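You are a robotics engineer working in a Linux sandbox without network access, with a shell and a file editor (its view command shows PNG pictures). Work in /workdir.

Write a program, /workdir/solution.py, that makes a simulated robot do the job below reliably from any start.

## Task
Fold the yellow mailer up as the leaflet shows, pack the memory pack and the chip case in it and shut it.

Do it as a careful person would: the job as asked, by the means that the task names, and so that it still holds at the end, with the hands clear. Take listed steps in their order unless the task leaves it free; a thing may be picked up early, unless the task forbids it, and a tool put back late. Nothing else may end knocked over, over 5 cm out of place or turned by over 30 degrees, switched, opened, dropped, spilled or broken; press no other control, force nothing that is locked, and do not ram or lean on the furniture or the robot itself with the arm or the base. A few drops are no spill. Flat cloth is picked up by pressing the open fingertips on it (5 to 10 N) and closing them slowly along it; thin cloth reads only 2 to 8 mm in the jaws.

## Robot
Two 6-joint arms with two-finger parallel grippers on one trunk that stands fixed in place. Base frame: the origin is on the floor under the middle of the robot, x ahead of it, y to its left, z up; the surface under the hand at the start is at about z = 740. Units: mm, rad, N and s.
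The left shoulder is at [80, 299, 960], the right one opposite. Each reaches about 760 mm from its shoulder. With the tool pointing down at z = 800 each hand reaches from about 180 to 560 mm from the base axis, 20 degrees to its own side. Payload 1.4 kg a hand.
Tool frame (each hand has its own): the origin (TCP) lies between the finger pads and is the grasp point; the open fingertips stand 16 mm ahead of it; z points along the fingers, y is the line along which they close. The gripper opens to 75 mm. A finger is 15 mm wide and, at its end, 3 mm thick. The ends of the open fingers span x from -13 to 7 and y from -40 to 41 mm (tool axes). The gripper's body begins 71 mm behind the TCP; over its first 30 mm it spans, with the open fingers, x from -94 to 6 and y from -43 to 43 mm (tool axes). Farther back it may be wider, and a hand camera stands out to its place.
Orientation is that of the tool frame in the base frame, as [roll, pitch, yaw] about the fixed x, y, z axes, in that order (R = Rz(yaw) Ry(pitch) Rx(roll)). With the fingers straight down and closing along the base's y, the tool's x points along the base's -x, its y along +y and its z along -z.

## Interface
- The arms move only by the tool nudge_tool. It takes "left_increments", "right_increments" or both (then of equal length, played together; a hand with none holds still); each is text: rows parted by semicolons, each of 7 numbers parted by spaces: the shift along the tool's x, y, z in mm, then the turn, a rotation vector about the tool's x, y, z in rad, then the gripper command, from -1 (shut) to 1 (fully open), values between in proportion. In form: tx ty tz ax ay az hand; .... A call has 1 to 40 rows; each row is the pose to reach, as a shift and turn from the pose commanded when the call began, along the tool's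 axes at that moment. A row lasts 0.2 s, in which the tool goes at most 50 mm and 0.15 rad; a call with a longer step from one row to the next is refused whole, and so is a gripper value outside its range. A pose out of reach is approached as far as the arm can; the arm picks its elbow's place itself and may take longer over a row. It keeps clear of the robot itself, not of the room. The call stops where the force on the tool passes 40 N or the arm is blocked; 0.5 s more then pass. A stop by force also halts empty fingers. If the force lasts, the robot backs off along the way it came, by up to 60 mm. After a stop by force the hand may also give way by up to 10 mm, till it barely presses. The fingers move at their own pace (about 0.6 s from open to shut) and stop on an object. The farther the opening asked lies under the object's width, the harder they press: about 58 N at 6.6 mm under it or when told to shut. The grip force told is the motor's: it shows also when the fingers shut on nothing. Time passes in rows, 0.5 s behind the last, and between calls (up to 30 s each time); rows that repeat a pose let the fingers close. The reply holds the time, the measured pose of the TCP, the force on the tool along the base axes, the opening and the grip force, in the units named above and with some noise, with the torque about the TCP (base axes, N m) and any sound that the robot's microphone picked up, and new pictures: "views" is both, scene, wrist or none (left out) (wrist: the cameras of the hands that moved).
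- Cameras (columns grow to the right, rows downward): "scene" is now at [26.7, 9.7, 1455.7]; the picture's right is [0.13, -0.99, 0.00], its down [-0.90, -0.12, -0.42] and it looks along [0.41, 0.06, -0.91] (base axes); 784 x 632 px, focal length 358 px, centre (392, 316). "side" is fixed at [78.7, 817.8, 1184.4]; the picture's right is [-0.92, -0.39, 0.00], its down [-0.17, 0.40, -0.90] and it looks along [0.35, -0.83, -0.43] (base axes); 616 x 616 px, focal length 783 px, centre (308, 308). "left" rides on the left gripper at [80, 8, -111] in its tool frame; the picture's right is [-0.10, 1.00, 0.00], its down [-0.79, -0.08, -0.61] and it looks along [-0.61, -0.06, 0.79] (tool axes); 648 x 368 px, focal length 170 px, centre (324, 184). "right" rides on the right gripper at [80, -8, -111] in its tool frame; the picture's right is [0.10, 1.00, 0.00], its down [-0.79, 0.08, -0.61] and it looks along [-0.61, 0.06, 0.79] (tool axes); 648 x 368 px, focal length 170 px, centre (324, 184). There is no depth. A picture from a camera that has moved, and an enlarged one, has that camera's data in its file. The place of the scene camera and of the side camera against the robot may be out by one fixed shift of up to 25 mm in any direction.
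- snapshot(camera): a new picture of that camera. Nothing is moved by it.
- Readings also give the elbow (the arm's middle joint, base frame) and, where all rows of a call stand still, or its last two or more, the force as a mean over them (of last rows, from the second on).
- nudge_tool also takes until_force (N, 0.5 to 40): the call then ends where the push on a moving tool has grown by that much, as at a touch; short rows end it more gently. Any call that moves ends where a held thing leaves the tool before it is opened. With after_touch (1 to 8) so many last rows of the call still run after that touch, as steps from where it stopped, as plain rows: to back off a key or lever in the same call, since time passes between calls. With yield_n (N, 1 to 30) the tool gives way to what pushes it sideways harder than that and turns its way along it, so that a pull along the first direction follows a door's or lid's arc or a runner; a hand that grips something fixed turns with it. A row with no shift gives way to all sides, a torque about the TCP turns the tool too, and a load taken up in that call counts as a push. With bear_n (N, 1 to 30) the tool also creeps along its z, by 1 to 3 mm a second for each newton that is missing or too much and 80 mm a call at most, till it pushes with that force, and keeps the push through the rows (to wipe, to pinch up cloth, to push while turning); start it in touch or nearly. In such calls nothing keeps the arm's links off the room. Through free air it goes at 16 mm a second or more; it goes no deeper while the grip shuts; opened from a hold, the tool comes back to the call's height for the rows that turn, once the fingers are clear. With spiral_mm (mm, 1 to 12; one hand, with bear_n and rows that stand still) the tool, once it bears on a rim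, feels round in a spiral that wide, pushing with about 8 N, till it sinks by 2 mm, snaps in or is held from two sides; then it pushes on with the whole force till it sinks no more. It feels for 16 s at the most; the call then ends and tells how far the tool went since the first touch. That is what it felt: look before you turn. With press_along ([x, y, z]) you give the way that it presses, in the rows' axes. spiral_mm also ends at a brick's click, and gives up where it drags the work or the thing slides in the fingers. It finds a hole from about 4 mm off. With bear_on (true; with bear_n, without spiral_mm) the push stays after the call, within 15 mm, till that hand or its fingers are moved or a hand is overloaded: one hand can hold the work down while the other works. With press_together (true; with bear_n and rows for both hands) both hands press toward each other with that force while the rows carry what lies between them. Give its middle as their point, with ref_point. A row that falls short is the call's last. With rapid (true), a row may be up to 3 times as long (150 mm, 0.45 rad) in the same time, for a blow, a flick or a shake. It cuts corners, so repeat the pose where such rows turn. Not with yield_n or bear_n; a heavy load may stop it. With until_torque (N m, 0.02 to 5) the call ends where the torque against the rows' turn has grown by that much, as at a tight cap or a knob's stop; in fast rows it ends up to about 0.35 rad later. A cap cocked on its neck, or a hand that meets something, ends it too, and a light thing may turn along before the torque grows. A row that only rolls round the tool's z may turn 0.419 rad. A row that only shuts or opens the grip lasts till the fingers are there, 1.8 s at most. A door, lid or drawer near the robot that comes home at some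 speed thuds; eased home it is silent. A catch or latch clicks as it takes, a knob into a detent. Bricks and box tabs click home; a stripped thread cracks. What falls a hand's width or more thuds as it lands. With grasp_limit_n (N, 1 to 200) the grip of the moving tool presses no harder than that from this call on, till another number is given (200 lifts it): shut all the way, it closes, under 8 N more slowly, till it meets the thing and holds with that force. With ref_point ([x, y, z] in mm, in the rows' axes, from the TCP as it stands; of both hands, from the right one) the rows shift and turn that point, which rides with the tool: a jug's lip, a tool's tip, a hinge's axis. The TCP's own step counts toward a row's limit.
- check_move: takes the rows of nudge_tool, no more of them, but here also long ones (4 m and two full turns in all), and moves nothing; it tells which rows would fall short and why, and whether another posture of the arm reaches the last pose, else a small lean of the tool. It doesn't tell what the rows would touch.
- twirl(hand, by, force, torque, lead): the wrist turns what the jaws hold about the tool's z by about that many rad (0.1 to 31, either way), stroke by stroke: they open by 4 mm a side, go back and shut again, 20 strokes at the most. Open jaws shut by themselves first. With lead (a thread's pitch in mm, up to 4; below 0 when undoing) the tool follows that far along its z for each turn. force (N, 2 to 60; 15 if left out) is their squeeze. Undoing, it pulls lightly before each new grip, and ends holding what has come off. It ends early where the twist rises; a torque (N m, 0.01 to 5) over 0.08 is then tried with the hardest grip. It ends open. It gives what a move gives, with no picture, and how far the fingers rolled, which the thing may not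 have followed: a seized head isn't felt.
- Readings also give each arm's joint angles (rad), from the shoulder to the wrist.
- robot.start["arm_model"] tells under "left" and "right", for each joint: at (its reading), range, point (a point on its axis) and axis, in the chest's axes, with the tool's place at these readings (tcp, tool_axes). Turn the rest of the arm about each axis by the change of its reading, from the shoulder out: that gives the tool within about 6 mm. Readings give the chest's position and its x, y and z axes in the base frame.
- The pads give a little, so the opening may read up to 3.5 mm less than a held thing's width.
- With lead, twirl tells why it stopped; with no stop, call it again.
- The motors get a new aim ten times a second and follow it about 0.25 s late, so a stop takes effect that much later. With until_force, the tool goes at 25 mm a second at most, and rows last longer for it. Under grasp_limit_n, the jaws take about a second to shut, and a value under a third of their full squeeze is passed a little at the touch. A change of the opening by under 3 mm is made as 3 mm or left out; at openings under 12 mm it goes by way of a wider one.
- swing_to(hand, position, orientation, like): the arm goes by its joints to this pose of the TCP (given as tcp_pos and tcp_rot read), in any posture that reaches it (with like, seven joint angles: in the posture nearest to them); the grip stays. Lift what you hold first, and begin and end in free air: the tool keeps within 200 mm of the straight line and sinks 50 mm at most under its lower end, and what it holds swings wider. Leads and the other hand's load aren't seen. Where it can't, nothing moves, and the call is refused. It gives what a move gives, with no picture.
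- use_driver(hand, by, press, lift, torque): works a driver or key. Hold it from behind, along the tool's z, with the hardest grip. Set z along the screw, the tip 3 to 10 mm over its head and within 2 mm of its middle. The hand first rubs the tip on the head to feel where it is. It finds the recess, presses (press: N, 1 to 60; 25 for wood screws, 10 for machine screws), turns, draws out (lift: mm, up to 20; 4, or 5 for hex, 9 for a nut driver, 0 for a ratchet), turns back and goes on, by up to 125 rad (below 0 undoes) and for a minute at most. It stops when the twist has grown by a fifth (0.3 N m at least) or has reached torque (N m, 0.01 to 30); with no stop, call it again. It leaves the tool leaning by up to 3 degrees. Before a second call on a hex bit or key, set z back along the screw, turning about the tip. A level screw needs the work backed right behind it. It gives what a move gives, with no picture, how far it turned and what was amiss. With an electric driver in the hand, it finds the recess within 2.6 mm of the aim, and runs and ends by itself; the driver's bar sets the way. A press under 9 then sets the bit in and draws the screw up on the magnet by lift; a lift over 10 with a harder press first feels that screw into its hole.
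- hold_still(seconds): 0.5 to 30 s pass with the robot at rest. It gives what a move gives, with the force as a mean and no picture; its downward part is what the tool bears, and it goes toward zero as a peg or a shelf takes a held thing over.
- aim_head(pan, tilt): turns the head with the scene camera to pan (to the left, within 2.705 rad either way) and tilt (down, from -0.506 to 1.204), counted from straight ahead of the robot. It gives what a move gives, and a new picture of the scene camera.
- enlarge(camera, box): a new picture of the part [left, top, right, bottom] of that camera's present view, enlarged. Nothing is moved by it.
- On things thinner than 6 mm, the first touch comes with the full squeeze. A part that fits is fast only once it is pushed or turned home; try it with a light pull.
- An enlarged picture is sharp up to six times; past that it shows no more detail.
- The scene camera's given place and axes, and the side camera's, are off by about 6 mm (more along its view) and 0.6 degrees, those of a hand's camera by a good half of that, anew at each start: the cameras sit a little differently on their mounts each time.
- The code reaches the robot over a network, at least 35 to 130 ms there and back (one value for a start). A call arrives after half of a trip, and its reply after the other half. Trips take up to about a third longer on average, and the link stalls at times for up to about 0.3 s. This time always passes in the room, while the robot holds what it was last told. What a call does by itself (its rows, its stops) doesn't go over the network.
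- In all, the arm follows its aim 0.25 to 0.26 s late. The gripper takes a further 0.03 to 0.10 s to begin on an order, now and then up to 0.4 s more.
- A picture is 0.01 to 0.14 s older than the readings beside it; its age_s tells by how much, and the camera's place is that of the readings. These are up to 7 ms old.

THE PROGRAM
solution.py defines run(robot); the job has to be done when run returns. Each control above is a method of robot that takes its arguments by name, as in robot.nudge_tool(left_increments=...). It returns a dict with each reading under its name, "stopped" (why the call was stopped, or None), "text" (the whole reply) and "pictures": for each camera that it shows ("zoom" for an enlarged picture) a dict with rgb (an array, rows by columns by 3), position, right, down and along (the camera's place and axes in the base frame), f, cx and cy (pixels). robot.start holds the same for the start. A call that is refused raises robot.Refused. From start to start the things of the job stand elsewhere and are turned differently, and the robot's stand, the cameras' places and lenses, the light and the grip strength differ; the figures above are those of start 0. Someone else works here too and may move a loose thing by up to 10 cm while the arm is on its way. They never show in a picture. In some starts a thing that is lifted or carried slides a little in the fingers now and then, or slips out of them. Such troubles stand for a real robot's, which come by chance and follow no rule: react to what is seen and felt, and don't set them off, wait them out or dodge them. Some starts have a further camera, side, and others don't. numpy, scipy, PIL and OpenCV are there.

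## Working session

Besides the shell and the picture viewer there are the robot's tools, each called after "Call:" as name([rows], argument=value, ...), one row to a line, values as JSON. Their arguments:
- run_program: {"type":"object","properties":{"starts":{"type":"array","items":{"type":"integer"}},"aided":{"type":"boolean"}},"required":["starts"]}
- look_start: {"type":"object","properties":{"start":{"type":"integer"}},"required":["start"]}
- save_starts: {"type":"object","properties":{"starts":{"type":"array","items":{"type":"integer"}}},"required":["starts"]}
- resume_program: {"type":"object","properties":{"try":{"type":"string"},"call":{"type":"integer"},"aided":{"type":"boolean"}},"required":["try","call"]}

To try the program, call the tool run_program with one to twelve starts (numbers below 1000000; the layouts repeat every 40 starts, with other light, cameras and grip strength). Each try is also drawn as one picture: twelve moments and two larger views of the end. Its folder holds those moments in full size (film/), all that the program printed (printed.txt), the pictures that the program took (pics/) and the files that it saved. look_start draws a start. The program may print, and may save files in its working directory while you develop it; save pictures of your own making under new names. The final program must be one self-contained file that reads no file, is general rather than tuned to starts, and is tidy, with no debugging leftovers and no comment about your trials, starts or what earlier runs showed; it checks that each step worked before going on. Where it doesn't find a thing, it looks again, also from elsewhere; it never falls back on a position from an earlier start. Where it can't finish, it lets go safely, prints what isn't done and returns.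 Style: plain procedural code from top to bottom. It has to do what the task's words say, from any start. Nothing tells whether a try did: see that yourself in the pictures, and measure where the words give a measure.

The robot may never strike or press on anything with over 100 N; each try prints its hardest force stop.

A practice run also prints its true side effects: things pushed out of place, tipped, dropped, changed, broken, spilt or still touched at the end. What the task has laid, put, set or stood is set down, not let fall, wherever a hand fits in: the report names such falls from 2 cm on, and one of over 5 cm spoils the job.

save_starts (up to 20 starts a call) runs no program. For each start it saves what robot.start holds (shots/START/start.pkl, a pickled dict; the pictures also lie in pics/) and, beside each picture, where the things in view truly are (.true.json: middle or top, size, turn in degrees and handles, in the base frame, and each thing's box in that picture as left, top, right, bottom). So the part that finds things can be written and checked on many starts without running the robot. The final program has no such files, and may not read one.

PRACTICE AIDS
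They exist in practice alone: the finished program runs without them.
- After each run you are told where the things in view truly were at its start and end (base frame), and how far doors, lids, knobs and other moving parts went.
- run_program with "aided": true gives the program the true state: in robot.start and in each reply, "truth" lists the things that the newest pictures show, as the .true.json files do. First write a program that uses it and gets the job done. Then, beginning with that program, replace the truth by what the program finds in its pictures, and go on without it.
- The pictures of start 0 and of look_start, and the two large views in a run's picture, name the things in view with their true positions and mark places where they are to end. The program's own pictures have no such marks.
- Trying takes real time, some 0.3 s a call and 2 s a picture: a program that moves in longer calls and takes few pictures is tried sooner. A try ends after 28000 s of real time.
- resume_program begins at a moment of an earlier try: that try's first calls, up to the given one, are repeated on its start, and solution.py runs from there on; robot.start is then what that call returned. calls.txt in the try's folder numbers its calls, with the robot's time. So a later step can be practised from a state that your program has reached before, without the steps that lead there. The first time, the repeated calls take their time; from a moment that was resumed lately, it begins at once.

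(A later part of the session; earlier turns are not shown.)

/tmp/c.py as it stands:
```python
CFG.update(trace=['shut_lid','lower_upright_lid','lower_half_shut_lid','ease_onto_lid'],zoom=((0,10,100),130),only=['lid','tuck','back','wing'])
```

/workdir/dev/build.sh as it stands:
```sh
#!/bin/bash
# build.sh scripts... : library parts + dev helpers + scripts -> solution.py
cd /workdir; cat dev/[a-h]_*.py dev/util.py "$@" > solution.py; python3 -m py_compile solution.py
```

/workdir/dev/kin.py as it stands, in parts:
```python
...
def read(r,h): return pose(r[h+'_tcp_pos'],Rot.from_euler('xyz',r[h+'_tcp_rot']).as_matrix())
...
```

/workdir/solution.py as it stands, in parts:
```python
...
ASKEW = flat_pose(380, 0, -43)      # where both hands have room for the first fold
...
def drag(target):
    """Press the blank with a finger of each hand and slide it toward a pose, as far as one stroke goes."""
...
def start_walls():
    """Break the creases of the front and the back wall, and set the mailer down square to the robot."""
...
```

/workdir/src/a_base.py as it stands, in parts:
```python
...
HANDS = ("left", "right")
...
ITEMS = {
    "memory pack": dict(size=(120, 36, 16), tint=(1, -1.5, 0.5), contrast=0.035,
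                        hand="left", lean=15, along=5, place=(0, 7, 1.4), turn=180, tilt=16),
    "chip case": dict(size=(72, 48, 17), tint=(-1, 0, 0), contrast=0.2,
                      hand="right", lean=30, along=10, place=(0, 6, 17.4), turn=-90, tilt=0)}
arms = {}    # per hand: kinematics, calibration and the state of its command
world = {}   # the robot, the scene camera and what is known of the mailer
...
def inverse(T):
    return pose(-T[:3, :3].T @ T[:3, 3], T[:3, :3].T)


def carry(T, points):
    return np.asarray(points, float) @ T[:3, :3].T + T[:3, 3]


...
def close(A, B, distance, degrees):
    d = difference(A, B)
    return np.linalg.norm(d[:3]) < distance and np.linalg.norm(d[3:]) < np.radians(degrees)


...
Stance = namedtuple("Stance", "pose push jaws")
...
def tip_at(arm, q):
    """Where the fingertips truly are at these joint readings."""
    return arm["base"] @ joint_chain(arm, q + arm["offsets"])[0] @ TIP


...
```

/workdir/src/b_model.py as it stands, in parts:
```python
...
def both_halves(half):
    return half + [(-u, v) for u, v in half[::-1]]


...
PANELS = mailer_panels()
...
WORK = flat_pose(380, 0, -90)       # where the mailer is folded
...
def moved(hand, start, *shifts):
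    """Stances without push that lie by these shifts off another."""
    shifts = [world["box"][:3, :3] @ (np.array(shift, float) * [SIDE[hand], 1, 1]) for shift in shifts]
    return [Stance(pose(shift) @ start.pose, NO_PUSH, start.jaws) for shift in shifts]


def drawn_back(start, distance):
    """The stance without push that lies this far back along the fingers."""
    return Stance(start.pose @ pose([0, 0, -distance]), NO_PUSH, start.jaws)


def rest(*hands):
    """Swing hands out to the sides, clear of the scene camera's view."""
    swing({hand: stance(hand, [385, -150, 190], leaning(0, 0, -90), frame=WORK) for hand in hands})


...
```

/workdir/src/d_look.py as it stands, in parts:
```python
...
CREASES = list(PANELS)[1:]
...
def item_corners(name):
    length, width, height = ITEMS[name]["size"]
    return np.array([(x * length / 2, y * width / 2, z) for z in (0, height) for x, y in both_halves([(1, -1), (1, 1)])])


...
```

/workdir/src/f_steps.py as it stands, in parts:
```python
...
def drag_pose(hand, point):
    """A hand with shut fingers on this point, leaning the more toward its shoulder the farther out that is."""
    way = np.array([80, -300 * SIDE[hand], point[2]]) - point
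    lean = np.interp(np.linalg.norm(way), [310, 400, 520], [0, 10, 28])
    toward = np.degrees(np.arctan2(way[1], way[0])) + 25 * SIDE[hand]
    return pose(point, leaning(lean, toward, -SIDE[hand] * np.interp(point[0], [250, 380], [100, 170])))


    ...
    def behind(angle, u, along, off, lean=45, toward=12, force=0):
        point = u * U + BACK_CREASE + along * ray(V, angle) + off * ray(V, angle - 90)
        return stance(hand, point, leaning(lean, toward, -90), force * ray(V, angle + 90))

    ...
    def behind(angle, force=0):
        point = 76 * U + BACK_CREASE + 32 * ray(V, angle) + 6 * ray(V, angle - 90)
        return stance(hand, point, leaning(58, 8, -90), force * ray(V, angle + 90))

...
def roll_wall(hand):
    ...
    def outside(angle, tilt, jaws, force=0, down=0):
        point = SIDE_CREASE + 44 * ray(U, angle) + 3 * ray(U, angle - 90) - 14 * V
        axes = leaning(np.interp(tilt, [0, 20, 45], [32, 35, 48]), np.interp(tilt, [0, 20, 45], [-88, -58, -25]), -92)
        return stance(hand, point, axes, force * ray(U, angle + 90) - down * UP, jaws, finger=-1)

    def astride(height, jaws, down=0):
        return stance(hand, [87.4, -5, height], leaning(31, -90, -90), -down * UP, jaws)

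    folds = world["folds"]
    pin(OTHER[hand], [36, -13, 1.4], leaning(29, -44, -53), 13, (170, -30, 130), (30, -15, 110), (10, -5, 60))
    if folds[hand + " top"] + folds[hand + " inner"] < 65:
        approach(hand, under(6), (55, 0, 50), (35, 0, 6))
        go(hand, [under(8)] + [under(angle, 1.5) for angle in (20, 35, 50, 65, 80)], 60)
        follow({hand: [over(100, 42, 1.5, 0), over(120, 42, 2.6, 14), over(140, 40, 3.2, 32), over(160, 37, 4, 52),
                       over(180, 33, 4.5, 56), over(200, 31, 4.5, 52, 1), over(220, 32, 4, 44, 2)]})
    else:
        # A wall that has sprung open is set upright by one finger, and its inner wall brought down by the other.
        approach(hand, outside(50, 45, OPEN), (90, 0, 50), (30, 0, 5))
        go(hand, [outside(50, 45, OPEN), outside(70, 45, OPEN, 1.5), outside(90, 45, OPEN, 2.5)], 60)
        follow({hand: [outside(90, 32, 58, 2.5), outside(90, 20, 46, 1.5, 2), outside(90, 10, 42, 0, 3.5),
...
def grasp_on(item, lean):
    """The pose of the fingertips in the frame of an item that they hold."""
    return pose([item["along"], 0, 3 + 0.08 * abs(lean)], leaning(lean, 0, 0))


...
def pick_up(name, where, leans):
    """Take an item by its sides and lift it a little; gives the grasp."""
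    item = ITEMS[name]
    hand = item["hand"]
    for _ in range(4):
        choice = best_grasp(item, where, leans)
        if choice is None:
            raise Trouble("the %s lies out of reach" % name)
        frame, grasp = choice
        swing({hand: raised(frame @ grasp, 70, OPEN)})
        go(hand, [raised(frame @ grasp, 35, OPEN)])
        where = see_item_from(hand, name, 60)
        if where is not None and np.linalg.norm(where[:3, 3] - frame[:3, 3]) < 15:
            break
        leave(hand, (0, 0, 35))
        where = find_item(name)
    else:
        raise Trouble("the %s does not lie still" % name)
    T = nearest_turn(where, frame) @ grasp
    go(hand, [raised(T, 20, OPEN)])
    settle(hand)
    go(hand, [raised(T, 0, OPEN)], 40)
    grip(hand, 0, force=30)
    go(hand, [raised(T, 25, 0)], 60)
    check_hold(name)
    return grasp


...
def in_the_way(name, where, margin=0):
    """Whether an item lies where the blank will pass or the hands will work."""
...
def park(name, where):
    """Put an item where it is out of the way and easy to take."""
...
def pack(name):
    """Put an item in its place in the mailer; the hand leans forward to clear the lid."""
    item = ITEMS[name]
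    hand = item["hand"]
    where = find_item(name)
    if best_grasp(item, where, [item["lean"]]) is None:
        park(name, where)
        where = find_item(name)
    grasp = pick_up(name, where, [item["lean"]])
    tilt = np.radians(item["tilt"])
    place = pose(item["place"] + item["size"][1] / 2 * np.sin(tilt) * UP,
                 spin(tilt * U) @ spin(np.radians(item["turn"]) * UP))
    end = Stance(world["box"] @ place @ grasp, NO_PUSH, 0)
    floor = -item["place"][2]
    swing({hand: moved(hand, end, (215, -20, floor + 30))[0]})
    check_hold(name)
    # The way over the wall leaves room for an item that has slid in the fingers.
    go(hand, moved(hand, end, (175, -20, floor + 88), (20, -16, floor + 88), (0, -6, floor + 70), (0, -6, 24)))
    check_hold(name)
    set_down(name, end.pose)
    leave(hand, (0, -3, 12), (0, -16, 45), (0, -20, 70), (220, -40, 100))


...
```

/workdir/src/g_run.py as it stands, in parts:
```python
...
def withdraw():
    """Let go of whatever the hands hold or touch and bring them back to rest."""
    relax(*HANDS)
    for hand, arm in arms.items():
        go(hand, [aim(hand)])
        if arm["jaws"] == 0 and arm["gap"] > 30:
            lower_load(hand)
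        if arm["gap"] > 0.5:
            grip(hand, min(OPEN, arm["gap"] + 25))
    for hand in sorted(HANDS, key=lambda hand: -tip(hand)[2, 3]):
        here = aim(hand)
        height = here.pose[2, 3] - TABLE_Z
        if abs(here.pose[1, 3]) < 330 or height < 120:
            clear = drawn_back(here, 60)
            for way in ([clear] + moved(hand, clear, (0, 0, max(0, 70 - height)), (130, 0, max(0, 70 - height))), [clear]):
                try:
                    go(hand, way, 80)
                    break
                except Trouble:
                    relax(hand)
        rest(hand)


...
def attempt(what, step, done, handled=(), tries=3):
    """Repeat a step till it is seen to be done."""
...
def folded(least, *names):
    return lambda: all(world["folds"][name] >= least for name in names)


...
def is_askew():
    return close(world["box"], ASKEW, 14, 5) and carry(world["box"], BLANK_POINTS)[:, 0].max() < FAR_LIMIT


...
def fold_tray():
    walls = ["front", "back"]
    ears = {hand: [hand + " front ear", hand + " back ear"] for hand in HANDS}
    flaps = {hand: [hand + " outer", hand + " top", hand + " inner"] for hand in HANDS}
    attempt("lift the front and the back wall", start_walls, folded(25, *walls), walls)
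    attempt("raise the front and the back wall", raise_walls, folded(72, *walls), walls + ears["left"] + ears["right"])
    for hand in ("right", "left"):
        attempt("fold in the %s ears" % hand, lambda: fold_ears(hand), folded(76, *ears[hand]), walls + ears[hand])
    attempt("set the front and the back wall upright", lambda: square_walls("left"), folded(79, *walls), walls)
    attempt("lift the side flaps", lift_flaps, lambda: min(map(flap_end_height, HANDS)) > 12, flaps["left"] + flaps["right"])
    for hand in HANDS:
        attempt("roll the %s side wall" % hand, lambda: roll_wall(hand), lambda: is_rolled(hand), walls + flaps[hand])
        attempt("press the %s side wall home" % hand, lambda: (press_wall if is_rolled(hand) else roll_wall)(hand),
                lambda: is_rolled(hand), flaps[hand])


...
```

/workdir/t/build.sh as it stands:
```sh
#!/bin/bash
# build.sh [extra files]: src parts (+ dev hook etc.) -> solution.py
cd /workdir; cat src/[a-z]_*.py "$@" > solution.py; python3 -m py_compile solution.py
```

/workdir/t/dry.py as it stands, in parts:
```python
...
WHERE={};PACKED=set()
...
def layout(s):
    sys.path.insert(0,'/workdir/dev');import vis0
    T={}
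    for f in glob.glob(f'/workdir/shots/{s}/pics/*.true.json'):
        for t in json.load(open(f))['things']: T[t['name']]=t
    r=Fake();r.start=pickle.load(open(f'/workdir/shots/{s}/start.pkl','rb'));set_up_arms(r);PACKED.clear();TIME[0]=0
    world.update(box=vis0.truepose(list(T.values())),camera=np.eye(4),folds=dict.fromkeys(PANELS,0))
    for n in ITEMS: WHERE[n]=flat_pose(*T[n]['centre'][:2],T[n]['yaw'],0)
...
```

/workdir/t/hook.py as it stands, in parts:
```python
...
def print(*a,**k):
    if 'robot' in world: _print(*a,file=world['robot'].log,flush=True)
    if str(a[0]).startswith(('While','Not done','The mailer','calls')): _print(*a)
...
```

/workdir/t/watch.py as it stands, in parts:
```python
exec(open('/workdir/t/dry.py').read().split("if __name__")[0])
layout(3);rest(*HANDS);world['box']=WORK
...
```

```bash
cd /workdir && cat > /tmp/dip.py <<'E'
import sys
sys.argv=['x','pass']
exec(open('/workdir/t/dry.py').read())
import io,contextlib
_play0=play;REC={}
def play(paths,repeats=1,**o):
    st=[x.function for x in inspect.stack()[:6]]
    if 'swing' in st and 'pack' in st and 'pick_up' not in st and 'leave' not in st and 'park' not in st:
        for h,p in paths.items():
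            name=[n for n in ITEMS if ITEMS[n]['hand']==h][0];G=grasp_on(ITEMS[name],ITEMS[name]['lean'])
            C=np.array([carry(tip_at(arms[h],q)@inverse(G),item_corners(name)) for q,_,_ in p])
            REC[name]=(C[...,2].min()-740,C[...,2].min(1).max()-740,np.abs(C[...,1]).min(),len(p))
    _play0(paths,repeats,**o)
for s in range(40):
    try:
        with contextlib.redirect_stdout(io.StringIO()) as f:
            layout(s);world['doing']='';rest(*HANDS)
            for name in ITEMS:
                if in_the_way(name,WHERE[name]): park(name,WHERE[name])
            world['box']=WORK;world['folds'].update({n:90 for n in CREASES if n.split()[-1] not in('lid','tuck','wing')})
            for n in ITEMS: pack(n)
        print(s,{k[:3]:np.round(v) for k,v in REC.items()},[l for l in f.getvalue().split('\n') if 'pack' in l and 'parked' not in l])
    except Exception as e: print(s,'EXC',repr(e))
E
python3 /tmp/dip.py
```

```text
0 {'mem': array([ 25.,  31., 155.,  11.]), 'chi': array([ 25.,  31., 191.,   8.])} []
1 {'mem': array([ 25.,  31., 155.,  10.]), 'chi': array([ 28.,  32., 191.,   6.])} []
2 {'mem': array([ 23.,  31., 155.,  21.]), 'chi': array([ 21.,  31., 191.,  10.])} []
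3 {'mem': array([ 25.,  31., 155.,  10.]), 'chi': array([ 24.,  31., 191.,  10.])} []
4 {'mem': array([ 25.,  31., 155.,  10.]), 'chi': array([ 24.,  31., 191.,   8.])} []
5 {'mem': array([ 28.,  36., 155.,  12.]), 'chi': array([ 25.,  31., 191.,   8.])} []
6 {'mem': array([ 26.,  31., 155.,  14.]), 'chi': array([ 28.,  34., 191.,   8.])} []
7 {'mem': array([ 25.,  31., 155.,  10.]), 'chi': array([ 26.,  31., 191.,   8.])} []
8 {'mem': array([ 27.,  32., 155.,  13.]), 'chi': array([ 25.,  31., 191.,   8.])} []
9 {'mem': array([ 21.,  31., 155.,  23.]), 'chi': array([ 25.,  31., 191.,   8.])} []
10 {'mem': array([ 27.,  33., 155.,  10.]), 'chi': array([ 25.,  31., 191.,   8.])} []
11 {'mem': array([ 26.,  31., 155.,  15.]), 'chi': array([ 25.,  31., 191.,   8.])} []
12 {'mem': array([ 25.,  31., 155.,  10.]), 'chi': array([ 20.,  31., 191.,  11.])} []
13 {'mem': array([ 25.,  31., 155.,  10.]), 'chi': array([ 28.,  33., 191.,   8.])} []
14 {'mem': array([ 25.,  31., 155.,  14.]), 'chi': array([ 25.,  31., 191.,   8.])} []
15 {'mem': array([ 25.,  31., 155.,  10.]), 'chi': array([ 25.,  31., 191.,   9.])} []
16 {'mem': array([ 26.,  31., 155.,   8.]), 'chi': array([ 25.,  31., 191.,   8.])} []
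17 {'mem': array([ 28.,  36., 155.,  13.]), 'chi': array([ 27.,  32., 191.,   8.])} []
18 {'mem': array([ 25.,  31., 155.,  16.]), 'chi': array([ 25.,  31., 191.,   8.])} []
19 {'mem': array([ 25.,  31., 155.,   7.]), 'chi': array([ 27.,  31., 191.,   6.])} []
20 {'mem': array([ 25.,  31., 155.,  10.]), 'chi': array([ 24.,  31., 191.,  10.])} []
21 {'mem': array([ 25.,  31., 155.,   9.]), 'chi': array([ 25.,  31., 191.,   8.])} []
22 {'mem': array([ 25.,  32., 155.,  22.]), 'chi': array([ 25.,  31., 191.,   8.])} []
23 {'mem': array([ 26.,  31., 155.,  12.]), 'chi': array([ 25.,  31., 191.,   8.])} []
24 {'mem': array([ 27.,  32., 155.,   8.]), 'chi': array([ 26.,  31., 191.,   5.])} []
25 {'mem': array([ 25.,  31., 155.,  10.]), 'chi': array([ 25.,  31., 191.,   8.])} []
26 {'mem': array([ 24.,  31., 155.,  18.]), 'chi': array([ 25.,  31., 191.,   8.])} []
27 {'mem': array([ 23.,  31., 155.,  22.]), 'chi': array([ 25.,  31., 191.,   8.])} []
28 {'mem': array([ 21.,  31., 155.,  22.]), 'chi': array([ 25.,  31., 191.,   8.])} []
29 {'mem': array([ 25.,  31., 155.,  10.]), 'chi': array([ 25.,  31., 191.,   8.])} []
30 {'mem': array([ 26.,  31., 155.,  14.]), 'chi': array([ 25.,  31., 191.,   8.])} []
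31 {'mem': array([ 25.,  31., 155.,   9.]), 'chi': array([ 25.,  31., 191.,   8.])} []
32 {'mem': array([ 27.,  32., 155.,   9.]), 'chi': array([ 25.,  31., 191.,   8.])} []
33 {'mem': array([ 22.,  31., 155.,  22.]), 'chi': array([ 25.,  31., 191.,   8.])} []
34 {'mem': array([ 26.,  31., 155.,  11.]), 'chi': array([ 22.,  31., 191.,  10.])} []
35 {'mem': array([ 26.,  31., 155.,   9.]), 'chi': array([ 25.,  31., 191.,   8.])} []
36 {'mem': array([ 24.,  31., 155.,  19.]), 'chi': array([ 25.,  31., 191.,   8.])} []
37 {'mem': array([ 25.,  31., 155.,  10.]), 'chi': array([ 26.,  31., 191.,   6.])} []
38 {'mem': array([ 26.,  31., 155.,  13.]), 'chi': array([ 25.,  31., 191.,   8.])} []
39 {'mem': array([ 24.,  31., 155.,  24.]), 'chi': array([ 25.,  31., 191.,   8.])} []
```

```bash
cd /workdir && sed -i 's/go(hand, \[raised(T, 25, 0)\], 60)/go(hand, [raised(T, 28, 0)], 60)/; s/(215, -20, floor + 30)/(215, -20, floor + 34)/' src/f_steps.py; grep -H "call .*stopped" runs/1[01]*/log.txt runs/09*/log.txt | cut -c1-200 | grep -v "held thing" | head -20; python3 t/lg.py 112_start40 | head -8;  python3 t/lg.py 112_start42 | grep -B2 -A4 While; sed -n 1,3p runs/112_start40/calls.txt | cut -c1-200
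```

```text
runs/101_start26/log.txt:   call 53 ['get_ready', 'drag'] ['stops so far: 1, the hardest at 40 N', 'stopped in row 4 (left hand): the force on the tool passed its limit at 40 N (the readings are from 
runs/101_start35/log.txt:   call 80 ['get_ready', 'drag'] ['stops so far: 1, the hardest at 40 N', 'stopped in row 12 (right hand): the force on the tool passed its limit at 40 N (the readings are fro
runs/103_start26/log.txt:   call 49 ['drag'] ['stopped in row 6 (left hand): the force on the tool passed its limit at 40 N (the readings are from after the stop); the commanded pose is now the mea']
runs/112_start40/log.txt:   call 85 ['drag'] ['stopped in row 21 (left hand): the force on the tool passed its limit at 40 N (the readings are from after the stop); the commanded pose is now the me']
runs/112_start42/log.txt:   call 240 ['roll_wall'] ['stopped in row 7 (left hand): the force on the tool passed its limit at 40 N (the readings are from after the stop); the commanded pose is now the 
runs/112_start74/log.txt:   call 397 ['set_down', 'settle'] ['stopped in row 2 (right hand): the arm was blocked (hand on something outside); the commanded pose is now the measured one']
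runs/112_start75/log.txt:   call 77 ['set_down', 'grip'] ['stopped in row 1 (right hand): the force on the tool passed its limit at 40 N (the readings are from after the stop); the commanded pose is n
runs/093_start9/log.txt:   call 4 ['sight_from', 'swing'] ['the right forearm leant on something, up to 20 N', 'stops so far: 1', 'stopped in row 3 (right hand): the arm was blocked; the commanded pos
== 112_start40
blank [313.7 156.7] -78 t2w [6.9 19.4]
L23 find calibrate arms: [314 156] -78 
 hold memory pack 35.2 [-6.2 -0.8 4.4] tilt 0
 hold memory pack 35.2 [-6.9 0.4 3.4] tilt 0
L49 put memory pack aside: [307 136] -78 
 hold chip case 47.4 [-14.8 -0.3 1.9] tilt 2
 hold chip case 47.4 [-14.5 0.6 1.4] tilt 0
L220 lift side flaps: [380 0 ] -89 li=17 lo=2 rt=15 
 call 240 ['roll_wall'] ['stopped in row 7 (left hand): the force on the tool passed its limit at 40 N (the readings are from after the stop); the commanded pose is now t
While trying to roll the left side wall: the arms were stopped (stopped in row 7 (left hand): the force on the tool passed its limit at 40 N (the readings are from after 
L248 roll left side wall: [381 0] -89 li=108 lo=90 tu=-2 lt=71 
 click press_wall
L259 press side wall home: [380 1] -89 fr=87 li=90 tu=0 lt=89 
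 click roll_wall
1 3.9 s nudge_tool
2 4.7 s swing_to
3 5.5 s swing_to
```

```bash
cd /workdir && python3 - <<'E'
p='/workdir/src/g_run.py';s=open(p).read()
s=s.replace('''    attempt("lift the front and the back wall", start_walls, folded(25, *walls), walls)
''','''    attempt("lift the front and the back wall", lambda: start_walls() if is_askew() else drag(ASKEW),
            folded(25, *walls), walls, tries=6)
''')
open(p,'w').write(s)
E
t/build.sh; awk 'length>120{print FILENAME":"FNR": "$0}' src/*.py; python3 -m pyflakes solution.py 2>&1 | head
```

```text
src/b_model.py:14:         "front": ("floor", (0, -51.5), (0, -1), both_halves([(0, -101), (7, -103.5), (10, -110.3), (87.5, -110.3), (87.5, -51.5)])),
src/b_model.py:17:         "tuck": ("lid", (0, 210.4), (0, 1), both_halves([(74.7, 210.4), (74.7, 240.6), (72.6, 250.2), (63.9, 259.3), (53.7, 262.2)]))}
src/b_model.py:55:         [(80, 112.8), (87.9, 114.1), (97.1, 118.1), (107.5, 126.2), (118, 138), (129, 154.5), (129, 185.4), (80, 202.9)],
src/d_look.py:7: SLABS = {name: np.array([(u, v, z) for z in (-CARD / 2, CARD / 2) for u, v in panel[3]]) for name, panel in PANELS.items()}
src/d_look.py:12: FLAP_SHAPES = ([(outer, top, inner) for outer in range(0, 91, 10) for top, inner in ((0, 0), (12, 0), (25, 25), (42, 58))]
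src/d_look.py:162:     return np.array([(x * length / 2, y * width / 2, z) for z in (0, height) for x, y in both_halves([(1, -1), (1, 1)])])
src/f_steps.py:61:             ways[hand].append(Stance(drag_pose(hand, b), press + np.r_[7 * (b - a) / (np.linalg.norm(b - a) + 0.1), 0, 0, 0], 0))
src/f_steps.py:192:     go(hand, [behind(138, 30, 48, 5, 24, force=3), behind(125, 36, 60, 7, 35), behind(112, 40, 85, 8), behind(100, 40, 105, 8),
src/f_steps.py:209:     go(hand, [front_wall_stance(hand, angle, 22, force) for angle, force in ((135, 2), (120, 0), (100, 0), (80, 0), (68, 0))], 60)
src/g_run.py:28:             for way in ([clear] + moved(hand, clear, (0, 0, max(0, 70 - height)), (130, 0, max(0, 70 - height))), [clear]):
src/g_run.py:50:     return folds["front"] > 35 and folds["lid"] < 20 and not close(world["box"], WORK, 10 if folds["back"] > 60 else 18, 4)
src/g_run.py:117:     attempt("lift the side flaps", lift_flaps, lambda: min(map(flap_end_height, HANDS)) > 12, flaps["left"] + flaps["right"])
python3.13: No module named pyflakes
```

```bash
cd /workdir && python3 - <<'E'
def rep(p,a,b):
    s=open('/workdir/src/'+p).read();assert s.count(a)==1,(p,a);open('/workdir/src/'+p,'w').write(s.replace(a,b))
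rep('b_model.py','(0, -1), both_halves([(0, -101), (7,','(0, -1),\n                  both_halves([(0, -101), (7,')
rep('b_model.py','(0, 1), both_halves([(74.7, 210.4),','(0, 1),\n                 both_halves([(74.7, 210.4),')
rep('b_model.py','(129, 154.5), (129, 185.4), (80, 202.9)],','(129, 154.5), (129, 185.4),\n         (80, 202.9)],')
rep('d_look.py','for u, v in panel[3]]) for name, panel in PANELS.items()}','for u, v in panel[3]])\n         for name, panel in PANELS.items()}')
rep('d_look.py','for outer in range(0, 91, 10) for top, inner in','for outer in range(0, 91, 10)\n                for top, inner in')
rep('d_look.py','return np.array([(x * length / 2, y * width / 2, z) for z in (0, height) for x, y in both_halves([(1, -1), (1, 1)])])',
 'return np.array([(x * length / 2, y * width / 2, z) for z in (0, height) for x in (-1, 1) for y in (-1, 1)])')
rep('f_steps.py','''            ways[hand].append(Stance(drag_pose(hand, b), press + np.r_[7 * (b - a) / (np.linalg.norm(b - a) + 0.1), 0, 0, 0], 0))
''','''            pull = 7 * (b - a) / (np.linalg.norm(b - a) + 0.1)
            ways[hand].append(Stance(drag_pose(hand, b), press + np.r_[pull, 0, 0, 0], 0))
''')
rep('f_steps.py','''behind(112, 40, 85, 8), behind(100, 40, 105, 8),
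              behind(84, 50''','''behind(112, 40, 85, 8),
              behind(100, 40, 105, 8), behind(84, 50''')
rep('f_steps.py','''22, force) for angle, force in ((135, 2),''','''22, force)
              for angle, force in ((135, 2),''')
rep('g_run.py','''            clear = drawn_back(here, 60)
            for way in ([clear] + moved(hand, clear, (0, 0, max(0, 70 - height)), (130, 0, max(0, 70 - height))), [clear]):
''','''            clear, rise = drawn_back(here, 60), max(0, 70 - height)
            for way in ([clear] + moved(hand, clear, (0, 0, rise), (130, 0, rise)), [clear]):
''')
rep('g_run.py','''    folds = world["folds"]
    return folds["front"] > 35 and folds["lid"] < 20 and not close(world["box"], WORK, 10 if folds["back"] > 60 else 18, 4)
''','''    folds = world["folds"]
    in_place = close(world["box"], WORK, 10 if folds["back"] > 60 else 18, 4)
    return folds["front"] > 35 and folds["lid"] < 20 and not in_place
''')
rep('g_run.py','''> 12, flaps["left"] + flaps["right"])''','''> 12,
            flaps["left"] + flaps["right"])''')
E
awk 'length>120{print FILENAME":"FNR": "$0}' src/*.py; grep -n "item_corners" src/*.py t/*.py | head; echo "CFG.update()" > /tmp/c.py; t/build.sh t/hook.py /tmp/c.py;  python3 t/dry.py "OPT.update(wall=-470,lim=.07);layout(12);get_ready();fold_tray();fill_and_shut()" | tail; time python3 t/lk2.py '112_start7[45]*' 3 1
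```

```text
src/d_look.py:39:        corners = carry(T, item_corners(name))
src/d_look.py:162:def item_corners(name):
  parked memory pack [405. 370.]
  drag -> [380.   0.] -43 [(-50, 135), (185, 0)] xmax 603
  ! roll_wall:340  l clr 41 base 35 j3 2.24 lim 0.82 j3
  ! roll_wall:340  r clr 41 base 35 j3 2.24 lim 0.82 j3
112s74:206 lift the side flaps n1 q0.99 dl32 li=22/0
112s75:554 shut the lid n0 q0.64 dl-13083 x=304/387 ba=75/93 lid=12/88 tu=61/86
14 differ 2 time 3.4 minq 0.64
real	0m47.700s
user	1m31.018s
sys	0m1.066s
```

Call:
run_program(starts=[65,74,83,84,85,86,87,88,89,90,92,93], aided=true)

```text
start 65: the program ran to its end; ended at 1090 s after 516 calls; force stops 0; side effects: none; picture: runs/113_start65/film.png
truly, at the start (base frame, mm): yellow mailer middle [339.0, -38.0, 741.0], turned -89.0 degrees; memory pack middle [383.0, 314.0, 748.0], turned 81.0 degrees; yellow mailer inside top [343.0, -38.0, 743.0], turned -89.0 degrees; chip case middle [333.0, -324.0, 748.0], turned 4.0 degrees; yellow mailer left wall top middle [335.0, 116.0, 741.0], turned to -0.0 degrees (shut 90.0, open 0.0); yellow mailer left outer wall middle [336.0, 83.0, 741.0], turned to -0.0 degrees (shut 90.0, open 0.0); yellow mailer left inner wall middle [334.0, 148.0, 741.0], turned to -0.0 degrees (shut 90.0, open 0.0); yellow mailer left front ear middle [257.0, 70.0, 741.0], turned to -0.0 degrees (shut 90.0, open 0.0); yellow mailer left back ear middle [416.0, 74.0, 741.0], turned to 0.0 degrees (shut 90.0, open 0.0); yellow mailer right front ear middle [262.0, -150.0, 741.0], turned to -0.0 degrees (shut 90.0, open 0.0); yellow mailer right outer wall middle [342.0, -158.0, 741.0], turned to -0.0 degrees (shut 90.0, open 0.0); yellow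 mailer right wall top middle [343.0, -191.0, 741.0], turned to -0.0 degrees (shut 90.0, open 0.0); yellow mailer front wall middle [258.0, -40.0, 741.0], turned to 0.0 degrees (shut 90.0, open 0.0); yellow mailer right inner wall middle [344.0, -223.0, 741.0], turned to -0.0 degrees (shut 90.0, open 0.0); yellow mailer back wall middle [420.0, -36.0, 741.0], turned to -0.0 degrees (shut 90.0, open 0.0); yellow mailer left lid wing middle [497.0, 67.0, 741.0], turned to 0.0 degrees (shut 90.0, open 0.0)
truly, at the end (base frame, mm): yellow mailer middle [386.0, 2.0, 741.0], turned -91.0 degrees; memory pack middle [396.0, 2.0, 751.0], turned -91.0 degrees; yellow mailer inside top [390.0, 2.0, 743.0], turned -91.0 degrees; chip case middle [396.0, 1.0, 767.0], turned -1.0 degrees; yellow mailer right wall top middle [385.0, -85.0, 800.0], turned to 93.5 degrees (shut 90.0, open 0.0); yellow mailer right front ear middle [356.0, -85.0, 770.0], turned to 89.4 degrees (shut 90.0, open 0.0); yellow mailer left wall top middle [388.0, 90.0, 800.0], turned to 93.9 degrees (shut 90.0, open 0.0); yellow mailer left front ear middle [358.0, 90.0, 770.0], turned to 89.4 degrees (shut 90.0, open 0.0); yellow mailer right outer wall middle [385.0, -89.0, 771.0], turned to 89.5 degrees (shut 90.0, open 0.0); yellow mailer right inner wall middle [385.0, -82.0, 771.0], turned to 85.7 degrees (shut 90.0, open 0.0); yellow mailer left outer wall middle [388.0, 93.0, 771.0], turned to 89.5 degrees (shut 90.0, open 0.0); yellow mailer right lid wing middle [386.0, -78.0, 777.0], turned to 89.0 degrees (shut 90.0, open 0.0); yellow mailer left inner wall middle [388.0, 86.0, 771.0], turned to 85.4 degrees (shut 90.0, open 0.0); yellow mailer left lid wing middle [389.0, 82.0, 777.0],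 turned to 89.0 degrees (shut 90.0, open 0.0); yellow mailer right back ear middle [413.0, -86.0, 769.0], turned to 89.5 degrees (shut 90.0, open 0.0); yellow mailer left back ear middle [416.0, 89.0, 769.0], turned to 89.5 degrees (shut 90.0, open 0.0)
truly, parts that move: yellow mailer left wall top turns from 90 (shut) to 0 (open) degrees: -0 at the start, -0 to 94.8 on the way, 93.9 at the end; yellow mailer left outer wall turns from 90 (shut) to 0 (open) degrees: -0 at the start, -0.1 to 90.5 on the way, 89.5 at the end; yellow mailer left inner wall turns from 90 (shut) to 0 (open) degrees: -0 at the start, -0.1 to 110.3 on the way, 85.4 at the end; yellow mailer left front ear turns from 90 (shut) to 0 (open) degrees: -0 at the start, -21.8 to 158.7 on the way, 89.4 at the end; yellow mailer left back ear turns from 90 (shut) to 0 (open) degrees: 0 at the start, -36.6 to 161.9 on the way, 89.5 at the end; yellow mailer right front ear turns from 90 (shut) to 0 (open) degrees: -0 at the start, -21.8 to 158.8 on the way, 89.4 at the end; yellow mailer right outer wall turns from 90 (shut) to 0 (open) degrees: -0 at the start, -0.1 to 90.4 on the way, 89.5 at the end; yellow mailer right wall top turns from 90 (shut) to 0 (open) degrees: -0 at the start, -0.2 to 94.3 on the way, 93.5 at the end
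The mailer is folded, packed and shut.
calls 516 clock 1090.0 clicks 2

start 74: the program ran to its end; ended at 1010 s after 456 calls; force stops 0; side effects: none; picture: runs/113_start74/film.png
truly, at the start (base frame, mm): yellow mailer middle [385.0, 21.0, 741.0], turned -72.0 degrees; memory pack middle [458.0, 361.0, 748.0], turned -173.0 degrees; yellow mailer inside top [389.0, 22.0, 743.0], turned -72.0 degrees; chip case middle [434.0, -336.0, 748.0], turned 37.0 degrees; yellow mailer right front ear middle [343.0, -108.0, 741.0], turned to -0.0 degrees (shut 90.0, open 0.0); yellow mailer front wall middle [309.0, -4.0, 741.0], turned to 0.0 degrees (shut 90.0, open 0.0); yellow mailer right outer wall middle [422.0, -94.0, 741.0], turned to -0.0 degrees (shut 90.0, open 0.0); yellow mailer right wall top middle [432.0, -126.0, 741.0], turned to -0.0 degrees (shut 90.0, open 0.0); yellow mailer right inner wall middle [442.0, -156.0, 741.0], turned to -0.0 degrees (shut 90.0, open 0.0); yellow mailer right back ear middle [495.0, -60.0, 741.0], turned to 0.0 degrees (shut 90.0, open 0.0); yellow mailer back wall middle [463.0, 45.0, 741.0], turned to -0.0 degrees (shut 90.0, open 0.0); yellow mailer left front ear middle [276.0, 101.0, 741.0], turned to -0.0 degrees (shut 90.0, open 0.0); yellow mailer left outer wall middle [349.0, 135.0, 741.0], turned to -0.0 degrees (shut 90.0, open 0.0); yellow mailer right lid wing middle [569.0, -27.0, 741.0], turned to 0.0 degrees (shut 90.0, open 0.0); yellow mailer left wall top middle [339.0, 167.0, 741.0], turned to -0.0 degrees (shut 90.0, open 0.0); yellow mailer left back ear middle [428.0, 149.0, 741.0], turned to 0.0 degrees (shut 90.0, open 0.0)
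truly, at the end (base frame, mm): yellow mailer middle [387.0, 5.0, 741.0], turned -91.0 degrees; memory pack middle [395.0, 5.0, 751.0], turned 88.0 degrees; yellow mailer inside top [391.0, 5.0, 743.0], turned -91.0 degrees; chip case middle [388.0, 2.0, 767.0], turned -1.0 degrees; yellow mailer left wall top middle [389.0, 92.0, 800.0], turned to 92.0 degrees (shut 90.0, open 0.0); yellow mailer left front ear middle [360.0, 93.0, 770.0], turned to 89.4 degrees (shut 90.0, open 0.0); yellow mailer right wall top middle [386.0, -83.0, 800.0], turned to 91.4 degrees (shut 90.0, open 0.0); yellow mailer left outer wall middle [389.0, 96.0, 771.0], turned to 89.5 degrees (shut 90.0, open 0.0); yellow mailer right front ear middle [356.0, -82.0, 770.0], turned to 89.4 degrees (shut 90.0, open 0.0); yellow mailer left inner wall middle [389.0, 89.0, 772.0], turned to 87.3 degrees (shut 90.0, open 0.0); yellow mailer left lid wing middle [390.0, 85.0, 777.0], turned to 89.3 degrees (shut 90.0, open 0.0); yellow mailer right outer wall middle [386.0, -86.0, 771.0], turned to 89.5 degrees (shut 90.0, open 0.0); yellow mailer right inner wall middle [386.0, -79.0, 772.0], turned to 87.9 degrees (shut 90.0, open 0.0); yellow mailer right lid wing middle [387.0, -75.0, 777.0], turned to 89.0 degrees (shut 90.0, open 0.0); yellow mailer left back ear middle [417.0, 92.0, 769.0], turned to 89.5 degrees (shut 90.0, open 0.0); yellow mailer right back ear middle [414.0, -83.0, 769.0], turned to 89.5 degrees (shut 90.0, open 0.0)
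truly, parts that move: yellow mailer right front ear turns from 90 (shut) to 0 (open) degrees: -0 at the start, -23.5 to 155.9 on the way, 89.4 at the end; yellow mailer front wall turns from 90 (shut) to 0 (open) degrees: 0 at the start, -6.5 to 147 on the way, 89.2 at the end; yellow mailer right outer wall turns from 90 (shut) to 0 (open) degrees: -0 at the start, -0.1 to 90.4 on the way, 89.5 at the end; yellow mailer right wall top turns from 90 (shut) to 0 (open) degrees: -0 at the start, -0.2 to 92.7 on the way, 91.4 at the end; yellow mailer right inner wall turns from 90 (shut) to 0 (open) degrees: -0 at the start, -0 to 109.3 on the way, 87.9 at the end; yellow mailer right back ear turns from 90 (shut) to 0 (open) degrees: 0 at the start, -36.6 to 159 on the way, 89.5 at the end; yellow mailer back wall turns from 90 (shut) to 0 (open) degrees: -0 at the start, -0 to 150.8 on the way, 91.3 at the end; yellow mailer left front ear turns from 90 (shut) to 0 (open) degrees: -0 at the start, -23.5 to 158.9 on the way, 89.4 at the end
The mailer is folded, packed and shut.
calls 456 clock 1010.2 clicks 2

start 83: the program ran to its end; ended at 1049 s after 500 calls; force stops 0; side effects: none; picture: runs/113_start83/film.png
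truly, at the start (base frame, mm): yellow mailer middle [456.0, -36.0, 741.0], turned -83.0 degrees; memory pack middle [476.0, 264.0, 748.0], turned 97.0 degrees; yellow mailer inside top [460.0, -35.0, 743.0], turned -83.0 degrees; chip case middle [499.0, -374.0, 748.0], turned 36.0 degrees; yellow mailer right front ear middle [391.0, -154.0, 741.0], turned to -0.0 degrees (shut 90.0, open 0.0); yellow mailer front wall middle [376.0, -45.0, 741.0], turned to 0.0 degrees (shut 90.0, open 0.0); yellow mailer right outer wall middle [471.0, -155.0, 741.0], turned to -0.0 degrees (shut 90.0, open 0.0); yellow mailer right wall top middle [475.0, -188.0, 741.0], turned to -0.0 degrees (shut 90.0, open 0.0); yellow mailer right inner wall middle [479.0, -219.0, 741.0], turned to -0.0 degrees (shut 90.0, open 0.0); yellow mailer left front ear middle [364.0, 64.0, 741.0], turned to -0.0 degrees (shut 90.0, open 0.0); yellow mailer right back ear middle [549.0, -135.0, 741.0], turned to 0.0 degrees (shut 90.0, open 0.0); yellow mailer back wall middle [537.0, -25.0, 741.0], turned to -0.0 degrees (shut 90.0, open 0.0); yellow mailer left outer wall middle [442.0, 84.0, 741.0], turned to -0.0 degrees (shut 90.0, open 0.0); yellow mailer left wall top middle [438.0, 117.0, 741.0], turned to -0.0 degrees (shut 90.0, open 0.0); yellow mailer left back ear middle [522.0, 83.0, 741.0], turned to 0.0 degrees (shut 90.0, open 0.0); yellow mailer left inner wall middle [434.0, 148.0, 741.0], turned to -0.0 degrees (shut 90.0, open 0.0)
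truly, at the end (base frame, mm): yellow mailer middle [383.0, -2.0, 741.0], turned -91.0 degrees; memory pack middle [393.0, -2.0, 751.0], turned 88.0 degrees; yellow mailer inside top [387.0, -2.0, 743.0], turned -91.0 degrees; chip case middle [387.0, -3.0, 767.0], turned -1.0 degrees; yellow mailer left wall top middle [384.0, 86.0, 800.0], turned to 93.3 degrees (shut 90.0, open 0.0); yellow mailer right wall top middle [381.0, -89.0, 800.0], turned to 92.5 degrees (shut 90.0, open 0.0); yellow mailer left front ear middle [355.0, 87.0, 770.0], turned to 89.4 degrees (shut 90.0, open 0.0); yellow mailer right front ear middle [352.0, -89.0, 770.0], turned to 89.4 degrees (shut 90.0, open 0.0); yellow mailer left outer wall middle [384.0, 89.0, 771.0], turned to 89.5 degrees (shut 90.0, open 0.0); yellow mailer right outer wall middle [381.0, -93.0, 771.0], turned to 89.5 degrees (shut 90.0, open 0.0); yellow mailer left inner wall middle [384.0, 82.0, 771.0], turned to 86.0 degrees (shut 90.0, open 0.0); yellow mailer right inner wall middle [381.0, -85.0, 772.0], turned to 86.8 degrees (shut 90.0, open 0.0); yellow mailer left lid wing middle [385.0, 78.0, 777.0], turned to 90.8 degrees (shut 90.0, open 0.0); yellow mailer right lid wing middle [382.0, -81.0, 777.0], turned to 89.4 degrees (shut 90.0, open 0.0); yellow mailer left back ear middle [413.0, 85.0, 769.0], turned to 89.5 degrees (shut 90.0, open 0.0); yellow mailer right back ear middle [410.0, -90.0, 769.0], turned to 89.5 degrees (shut 90.0, open 0.0)
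truly, parts that move: yellow mailer right front ear turns from 90 (shut) to 0 (open) degrees: -0 at the start, -20.4 to 158.4 on the way, 89.4 at the end; yellow mailer front wall turns from 90 (shut) to 0 (open) degrees: 0 at the start, -5.2 to 145.8 on the way, 89.1 at the end; yellow mailer right outer wall turns from 90 (shut) to 0 (open) degrees: -0 at the start, -0.1 to 90.4 on the way, 89.5 at the end; yellow mailer right wall top turns from 90 (shut) to 0 (open) degrees: -0 at the start, -0.3 to 93.1 on the way, 92.5 at the end; yellow mailer right inner wall turns from 90 (shut) to 0 (open) degrees: -0 at the start, -0 to 112.1 on the way, 86.8 at the end; yellow mailer left front ear turns from 90 (shut) to 0 (open) degrees: -0 at the start, -20.4 to 162.7 on the way, 89.4 at the end; yellow mailer right back ear turns from 90 (shut) to 0 (open) degrees: 0 at the start, -39 to 158.5 on the way, 89.5 at the end; yellow mailer back wall turns from 90 (shut) to 0 (open) degrees: -0 at the start, -0 to 151.6 on the way, 91.3 at the end
The mailer is folded, packed and shut.
calls 500 clock 1049.2 clicks 2

start 84: the program ran to its end; ended at 1052 s after 494 calls; force stops 0; side effects: none; picture: runs/113_start84/film.png
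truly, at the start (base frame, mm): yellow mailer middle [399.0, -60.0, 741.0], turned -147.0 degrees; memory pack middle [374.0, 265.0, 748.0], turned 71.0 degrees; yellow mailer inside top [401.0, -63.0, 743.0], turned -147.0 degrees; chip case middle [356.0, -342.0, 748.0], turned 12.0 degrees; yellow mailer front wall middle [354.0, 8.0, 741.0], turned to 0.0 degrees (shut 90.0, open 0.0); yellow mailer right front ear middle [263.0, -53.0, 741.0], turned to -0.0 degrees (shut 90.0, open 0.0); yellow mailer right back ear middle [350.0, -186.0, 741.0], turned to 0.0 degrees (shut 90.0, open 0.0); yellow mailer right lid wing middle [402.0, -249.0, 741.0], turned to 0.0 degrees (shut 90.0, open 0.0); yellow mailer right wall top middle [270.0, -144.0, 741.0], turned to -0.0 degrees (shut 90.0, open 0.0); yellow mailer right inner wall middle [244.0, -161.0, 741.0], turned to -0.0 degrees (shut 90.0, open 0.0); yellow mailer right outer wall middle [298.0, -126.0, 741.0], turned to -0.0 degrees (shut 90.0, open 0.0); yellow mailer left front ear middle [447.0, 67.0, 741.0], turned to -0.0 degrees (shut 90.0, open 0.0); yellow mailer back wall middle [443.0, -127.0, 741.0], turned to -0.0 degrees (shut 90.0, open 0.0); yellow mailer lid middle [487.0, -194.0, 741.0], turned to -0.0 degrees (shut 90.0, open 0.0); yellow mailer tuck flap middle [528.0, -257.0, 741.0], turned to -0.0 degrees (shut 90.0, open 0.0); yellow mailer left outer wall middle [499.0, 7.0, 741.0], turned to -0.0 degrees (shut 90.0, open 0.0)
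truly, at the end (base frame, mm): yellow mailer middle [377.0, 5.0, 741.0], turned -90.0 degrees; memory pack middle [388.0, 2.0, 751.0], turned -93.0 degrees; yellow mailer inside top [381.0, 5.0, 743.0], turned -90.0 degrees; chip case middle [386.0, 5.0, 767.0], turned -1.0 degrees; yellow mailer left wall top middle [377.0, 93.0, 800.0], turned to 92.4 degrees (shut 90.0, open 0.0); yellow mailer left front ear middle [348.0, 93.0, 770.0], turned to 89.4 degrees (shut 90.0, open 0.0); yellow mailer right wall top middle [377.0, -82.0, 800.0], turned to 93.0 degrees (shut 90.0, open 0.0); yellow mailer right front ear middle [348.0, -82.0, 770.0], turned to 89.4 degrees (shut 90.0, open 0.0); yellow mailer left outer wall middle [377.0, 96.0, 771.0], turned to 89.5 degrees (shut 90.0, open 0.0); yellow mailer right outer wall middle [377.0, -86.0, 771.0], turned to 89.5 degrees (shut 90.0, open 0.0); yellow mailer left inner wall middle [377.0, 89.0, 772.0], turned to 86.9 degrees (shut 90.0, open 0.0); yellow mailer left lid wing middle [378.0, 85.0, 777.0], turned to 89.0 degrees (shut 90.0, open 0.0); yellow mailer right inner wall middle [377.0, -79.0, 771.0], turned to 86.3 degrees (shut 90.0, open 0.0); yellow mailer right lid wing middle [378.0, -75.0, 777.0], turned to 89.0 degrees (shut 90.0, open 0.0); yellow mailer left back ear middle [406.0, 93.0, 769.0], turned to 89.5 degrees (shut 90.0, open 0.0); yellow mailer right back ear middle [406.0, -82.0, 769.0], turned to 89.5 degrees (shut 90.0, open 0.0)
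truly, parts that move: yellow mailer front wall turns from 90 (shut) to 0 (open) degrees: 0 at the start, -3.6 to 146.6 on the way, 89.2 at the end; yellow mailer right front ear turns from 90 (shut) to 0 (open) degrees: -0 at the start, -22.4 to 152.8 on the way, 89.4 at the end; yellow mailer right back ear turns from 90 (shut) to 0 (open) degrees: 0 at the start, -37.5 to 158.9 on the way, 89.5 at the end; yellow mailer right lid wing turns from 90 (shut) to 0 (open) degrees: 0 at the start, 0 to 146.7 on the way, 89 at the end; yellow mailer right wall top turns from 90 (shut) to 0 (open) degrees: -0 at the start, -0.2 to 93.8 on the way, 93 at the end; yellow mailer right inner wall turns from 90 (shut) to 0 (open) degrees: -0 at the start, -0 to 108.6 on the way, 86.3 at the end; yellow mailer right outer wall turns from 90 (shut) to 0 (open) degrees: -0 at the start, -0.1 to 90.4 on the way, 89.5 at the end; yellow mailer left front ear turns from 90 (shut) to 0 (open) degrees: -0 at the start, -22.4 to 158.8 on the way, 89.4 at the end
The mailer is folded, packed and shut.
calls 494 clock 1052.0 clicks 2

start 85: the program ran to its end; ended at 1200 s after 558 calls; force stops 1, the hardest at 40 N; side effects: none; picture: runs/113_start85/film.png
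truly, at the start (base frame, mm): yellow mailer middle [485.0, 36.0, 741.0], turned -97.0 degrees; memory pack middle [525.0, 397.0, 748.0], turned 123.0 degrees; yellow mailer inside top [489.0, 36.0, 743.0], turned -97.0 degrees; chip case middle [456.0, -262.0, 748.0], turned 20.0 degrees; yellow mailer left front ear middle [420.0, 155.0, 741.0], turned to -0.0 degrees (shut 90.0, open 0.0); yellow mailer right front ear middle [392.0, -63.0, 741.0], turned to -0.0 degrees (shut 90.0, open 0.0); yellow mailer front wall middle [405.0, 46.0, 741.0], turned to 0.0 degrees (shut 90.0, open 0.0); yellow mailer left wall top middle [504.0, 188.0, 741.0], turned to -0.0 degrees (shut 90.0, open 0.0); yellow mailer left outer wall middle [500.0, 156.0, 741.0], turned to -0.0 degrees (shut 90.0, open 0.0); yellow mailer right wall top middle [466.0, -116.0, 741.0], turned to -0.0 degrees (shut 90.0, open 0.0); yellow mailer right outer wall middle [470.0, -83.0, 741.0], turned to -0.0 degrees (shut 90.0, open 0.0); yellow mailer right inner wall middle [461.0, -148.0, 741.0], turned to -0.0 degrees (shut 90.0, open 0.0); yellow mailer left inner wall middle [508.0, 220.0, 741.0], turned to -0.0 degrees (shut 90.0, open 0.0); yellow mailer left back ear middle [577.0, 135.0, 741.0], turned to 0.0 degrees (shut 90.0, open 0.0); yellow mailer right back ear middle [550.0, -83.0, 741.0], turned to 0.0 degrees (shut 90.0, open 0.0); yellow mailer back wall middle [565.0, 26.0, 741.0], turned to -0.0 degrees (shut 90.0, open 0.0)
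truly, at the end (base frame, mm): yellow mailer middle [389.0, 9.0, 741.0], turned -90.0 degrees; memory pack middle [397.0, 7.0, 751.0], turned 88.0 degrees; yellow mailer inside top [393.0, 9.0, 743.0], turned -90.0 degrees; chip case middle [397.0, 7.0, 767.0], turned 0.0 degrees; yellow mailer left wall top middle [389.0, 96.0, 800.0], turned to 93.6 degrees (shut 90.0, open 0.0); yellow mailer left front ear middle [359.0, 96.0, 770.0], turned to 89.4 degrees (shut 90.0, open 0.0); yellow mailer right wall top middle [388.0, -79.0, 800.0], turned to 93.5 degrees (shut 90.0, open 0.0); yellow mailer right front ear middle [359.0, -79.0, 770.0], turned to 89.4 degrees (shut 90.0, open 0.0); yellow mailer left outer wall middle [389.0, 100.0, 771.0], turned to 89.5 degrees (shut 90.0, open 0.0); yellow mailer right outer wall middle [388.0, -82.0, 771.0], turned to 89.5 degrees (shut 90.0, open 0.0); yellow mailer left inner wall middle [389.0, 93.0, 771.0], turned to 85.6 degrees (shut 90.0, open 0.0); yellow mailer left lid wing middle [390.0, 89.0, 777.0], turned to 89.0 degrees (shut 90.0, open 0.0); yellow mailer right inner wall middle [388.0, -75.0, 771.0], turned to 85.8 degrees (shut 90.0, open 0.0); yellow mailer right lid wing middle [389.0, -71.0, 777.0], turned to 89.1 degrees (shut 90.0, open 0.0); yellow mailer left back ear middle [417.0, 96.0, 769.0], turned to 89.5 degrees (shut 90.0, open 0.0); yellow mailer right back ear middle [417.0, -79.0, 769.0], turned to 89.5 degrees (shut 90.0, open 0.0)
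truly, parts that move: yellow mailer left front ear turns from 90 (shut) to 0 (open) degrees: -0 at the start, -23.4 to 160.2 on the way, 89.4 at the end; yellow mailer right front ear turns from 90 (shut) to 0 (open) degrees: -0 at the start, -23.4 to 154 on the way, 89.4 at the end; yellow mailer front wall turns from 90 (shut) to 0 (open) degrees: 0 at the start, -4.5 to 147 on the way, 89.2 at the end; yellow mailer left wall top turns from 90 (shut) to 0 (open) degrees: -0 at the start, -0 to 94.7 on the way, 93.6 at the end; yellow mailer left outer wall turns from 90 (shut) to 0 (open) degrees: -0 at the start, -0.2 to 90.5 on the way, 89.5 at the end; yellow mailer right wall top turns from 90 (shut) to 0 (open) degrees: -0 at the start, -0.4 to 94.3 on the way, 93.5 at the end; yellow mailer right outer wall turns from 90 (shut) to 0 (open) degrees: -0 at the start, -0.1 to 90.4 on the way, 89.5 at the end; yellow mailer right inner wall turns from 90 (shut) to 0 (open) degrees: -0 at the start, -0 to 109.5 on the way, 85.8 at the end
While trying to slide the mailer to the middle: the arms were stopped (stopped in row 7 (right hand): the force on the tool passed its limit at 40 N (the readings are from after the stop); the commanded pose is now the measured one).
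The mailer is folded, packed and shut.
calls 558 clock 1199.4 clicks 2

start 86: the program ran to its end; ended at 1032 s after 482 calls; force stops 0; side effects: none; picture: runs/113_start86/film.png
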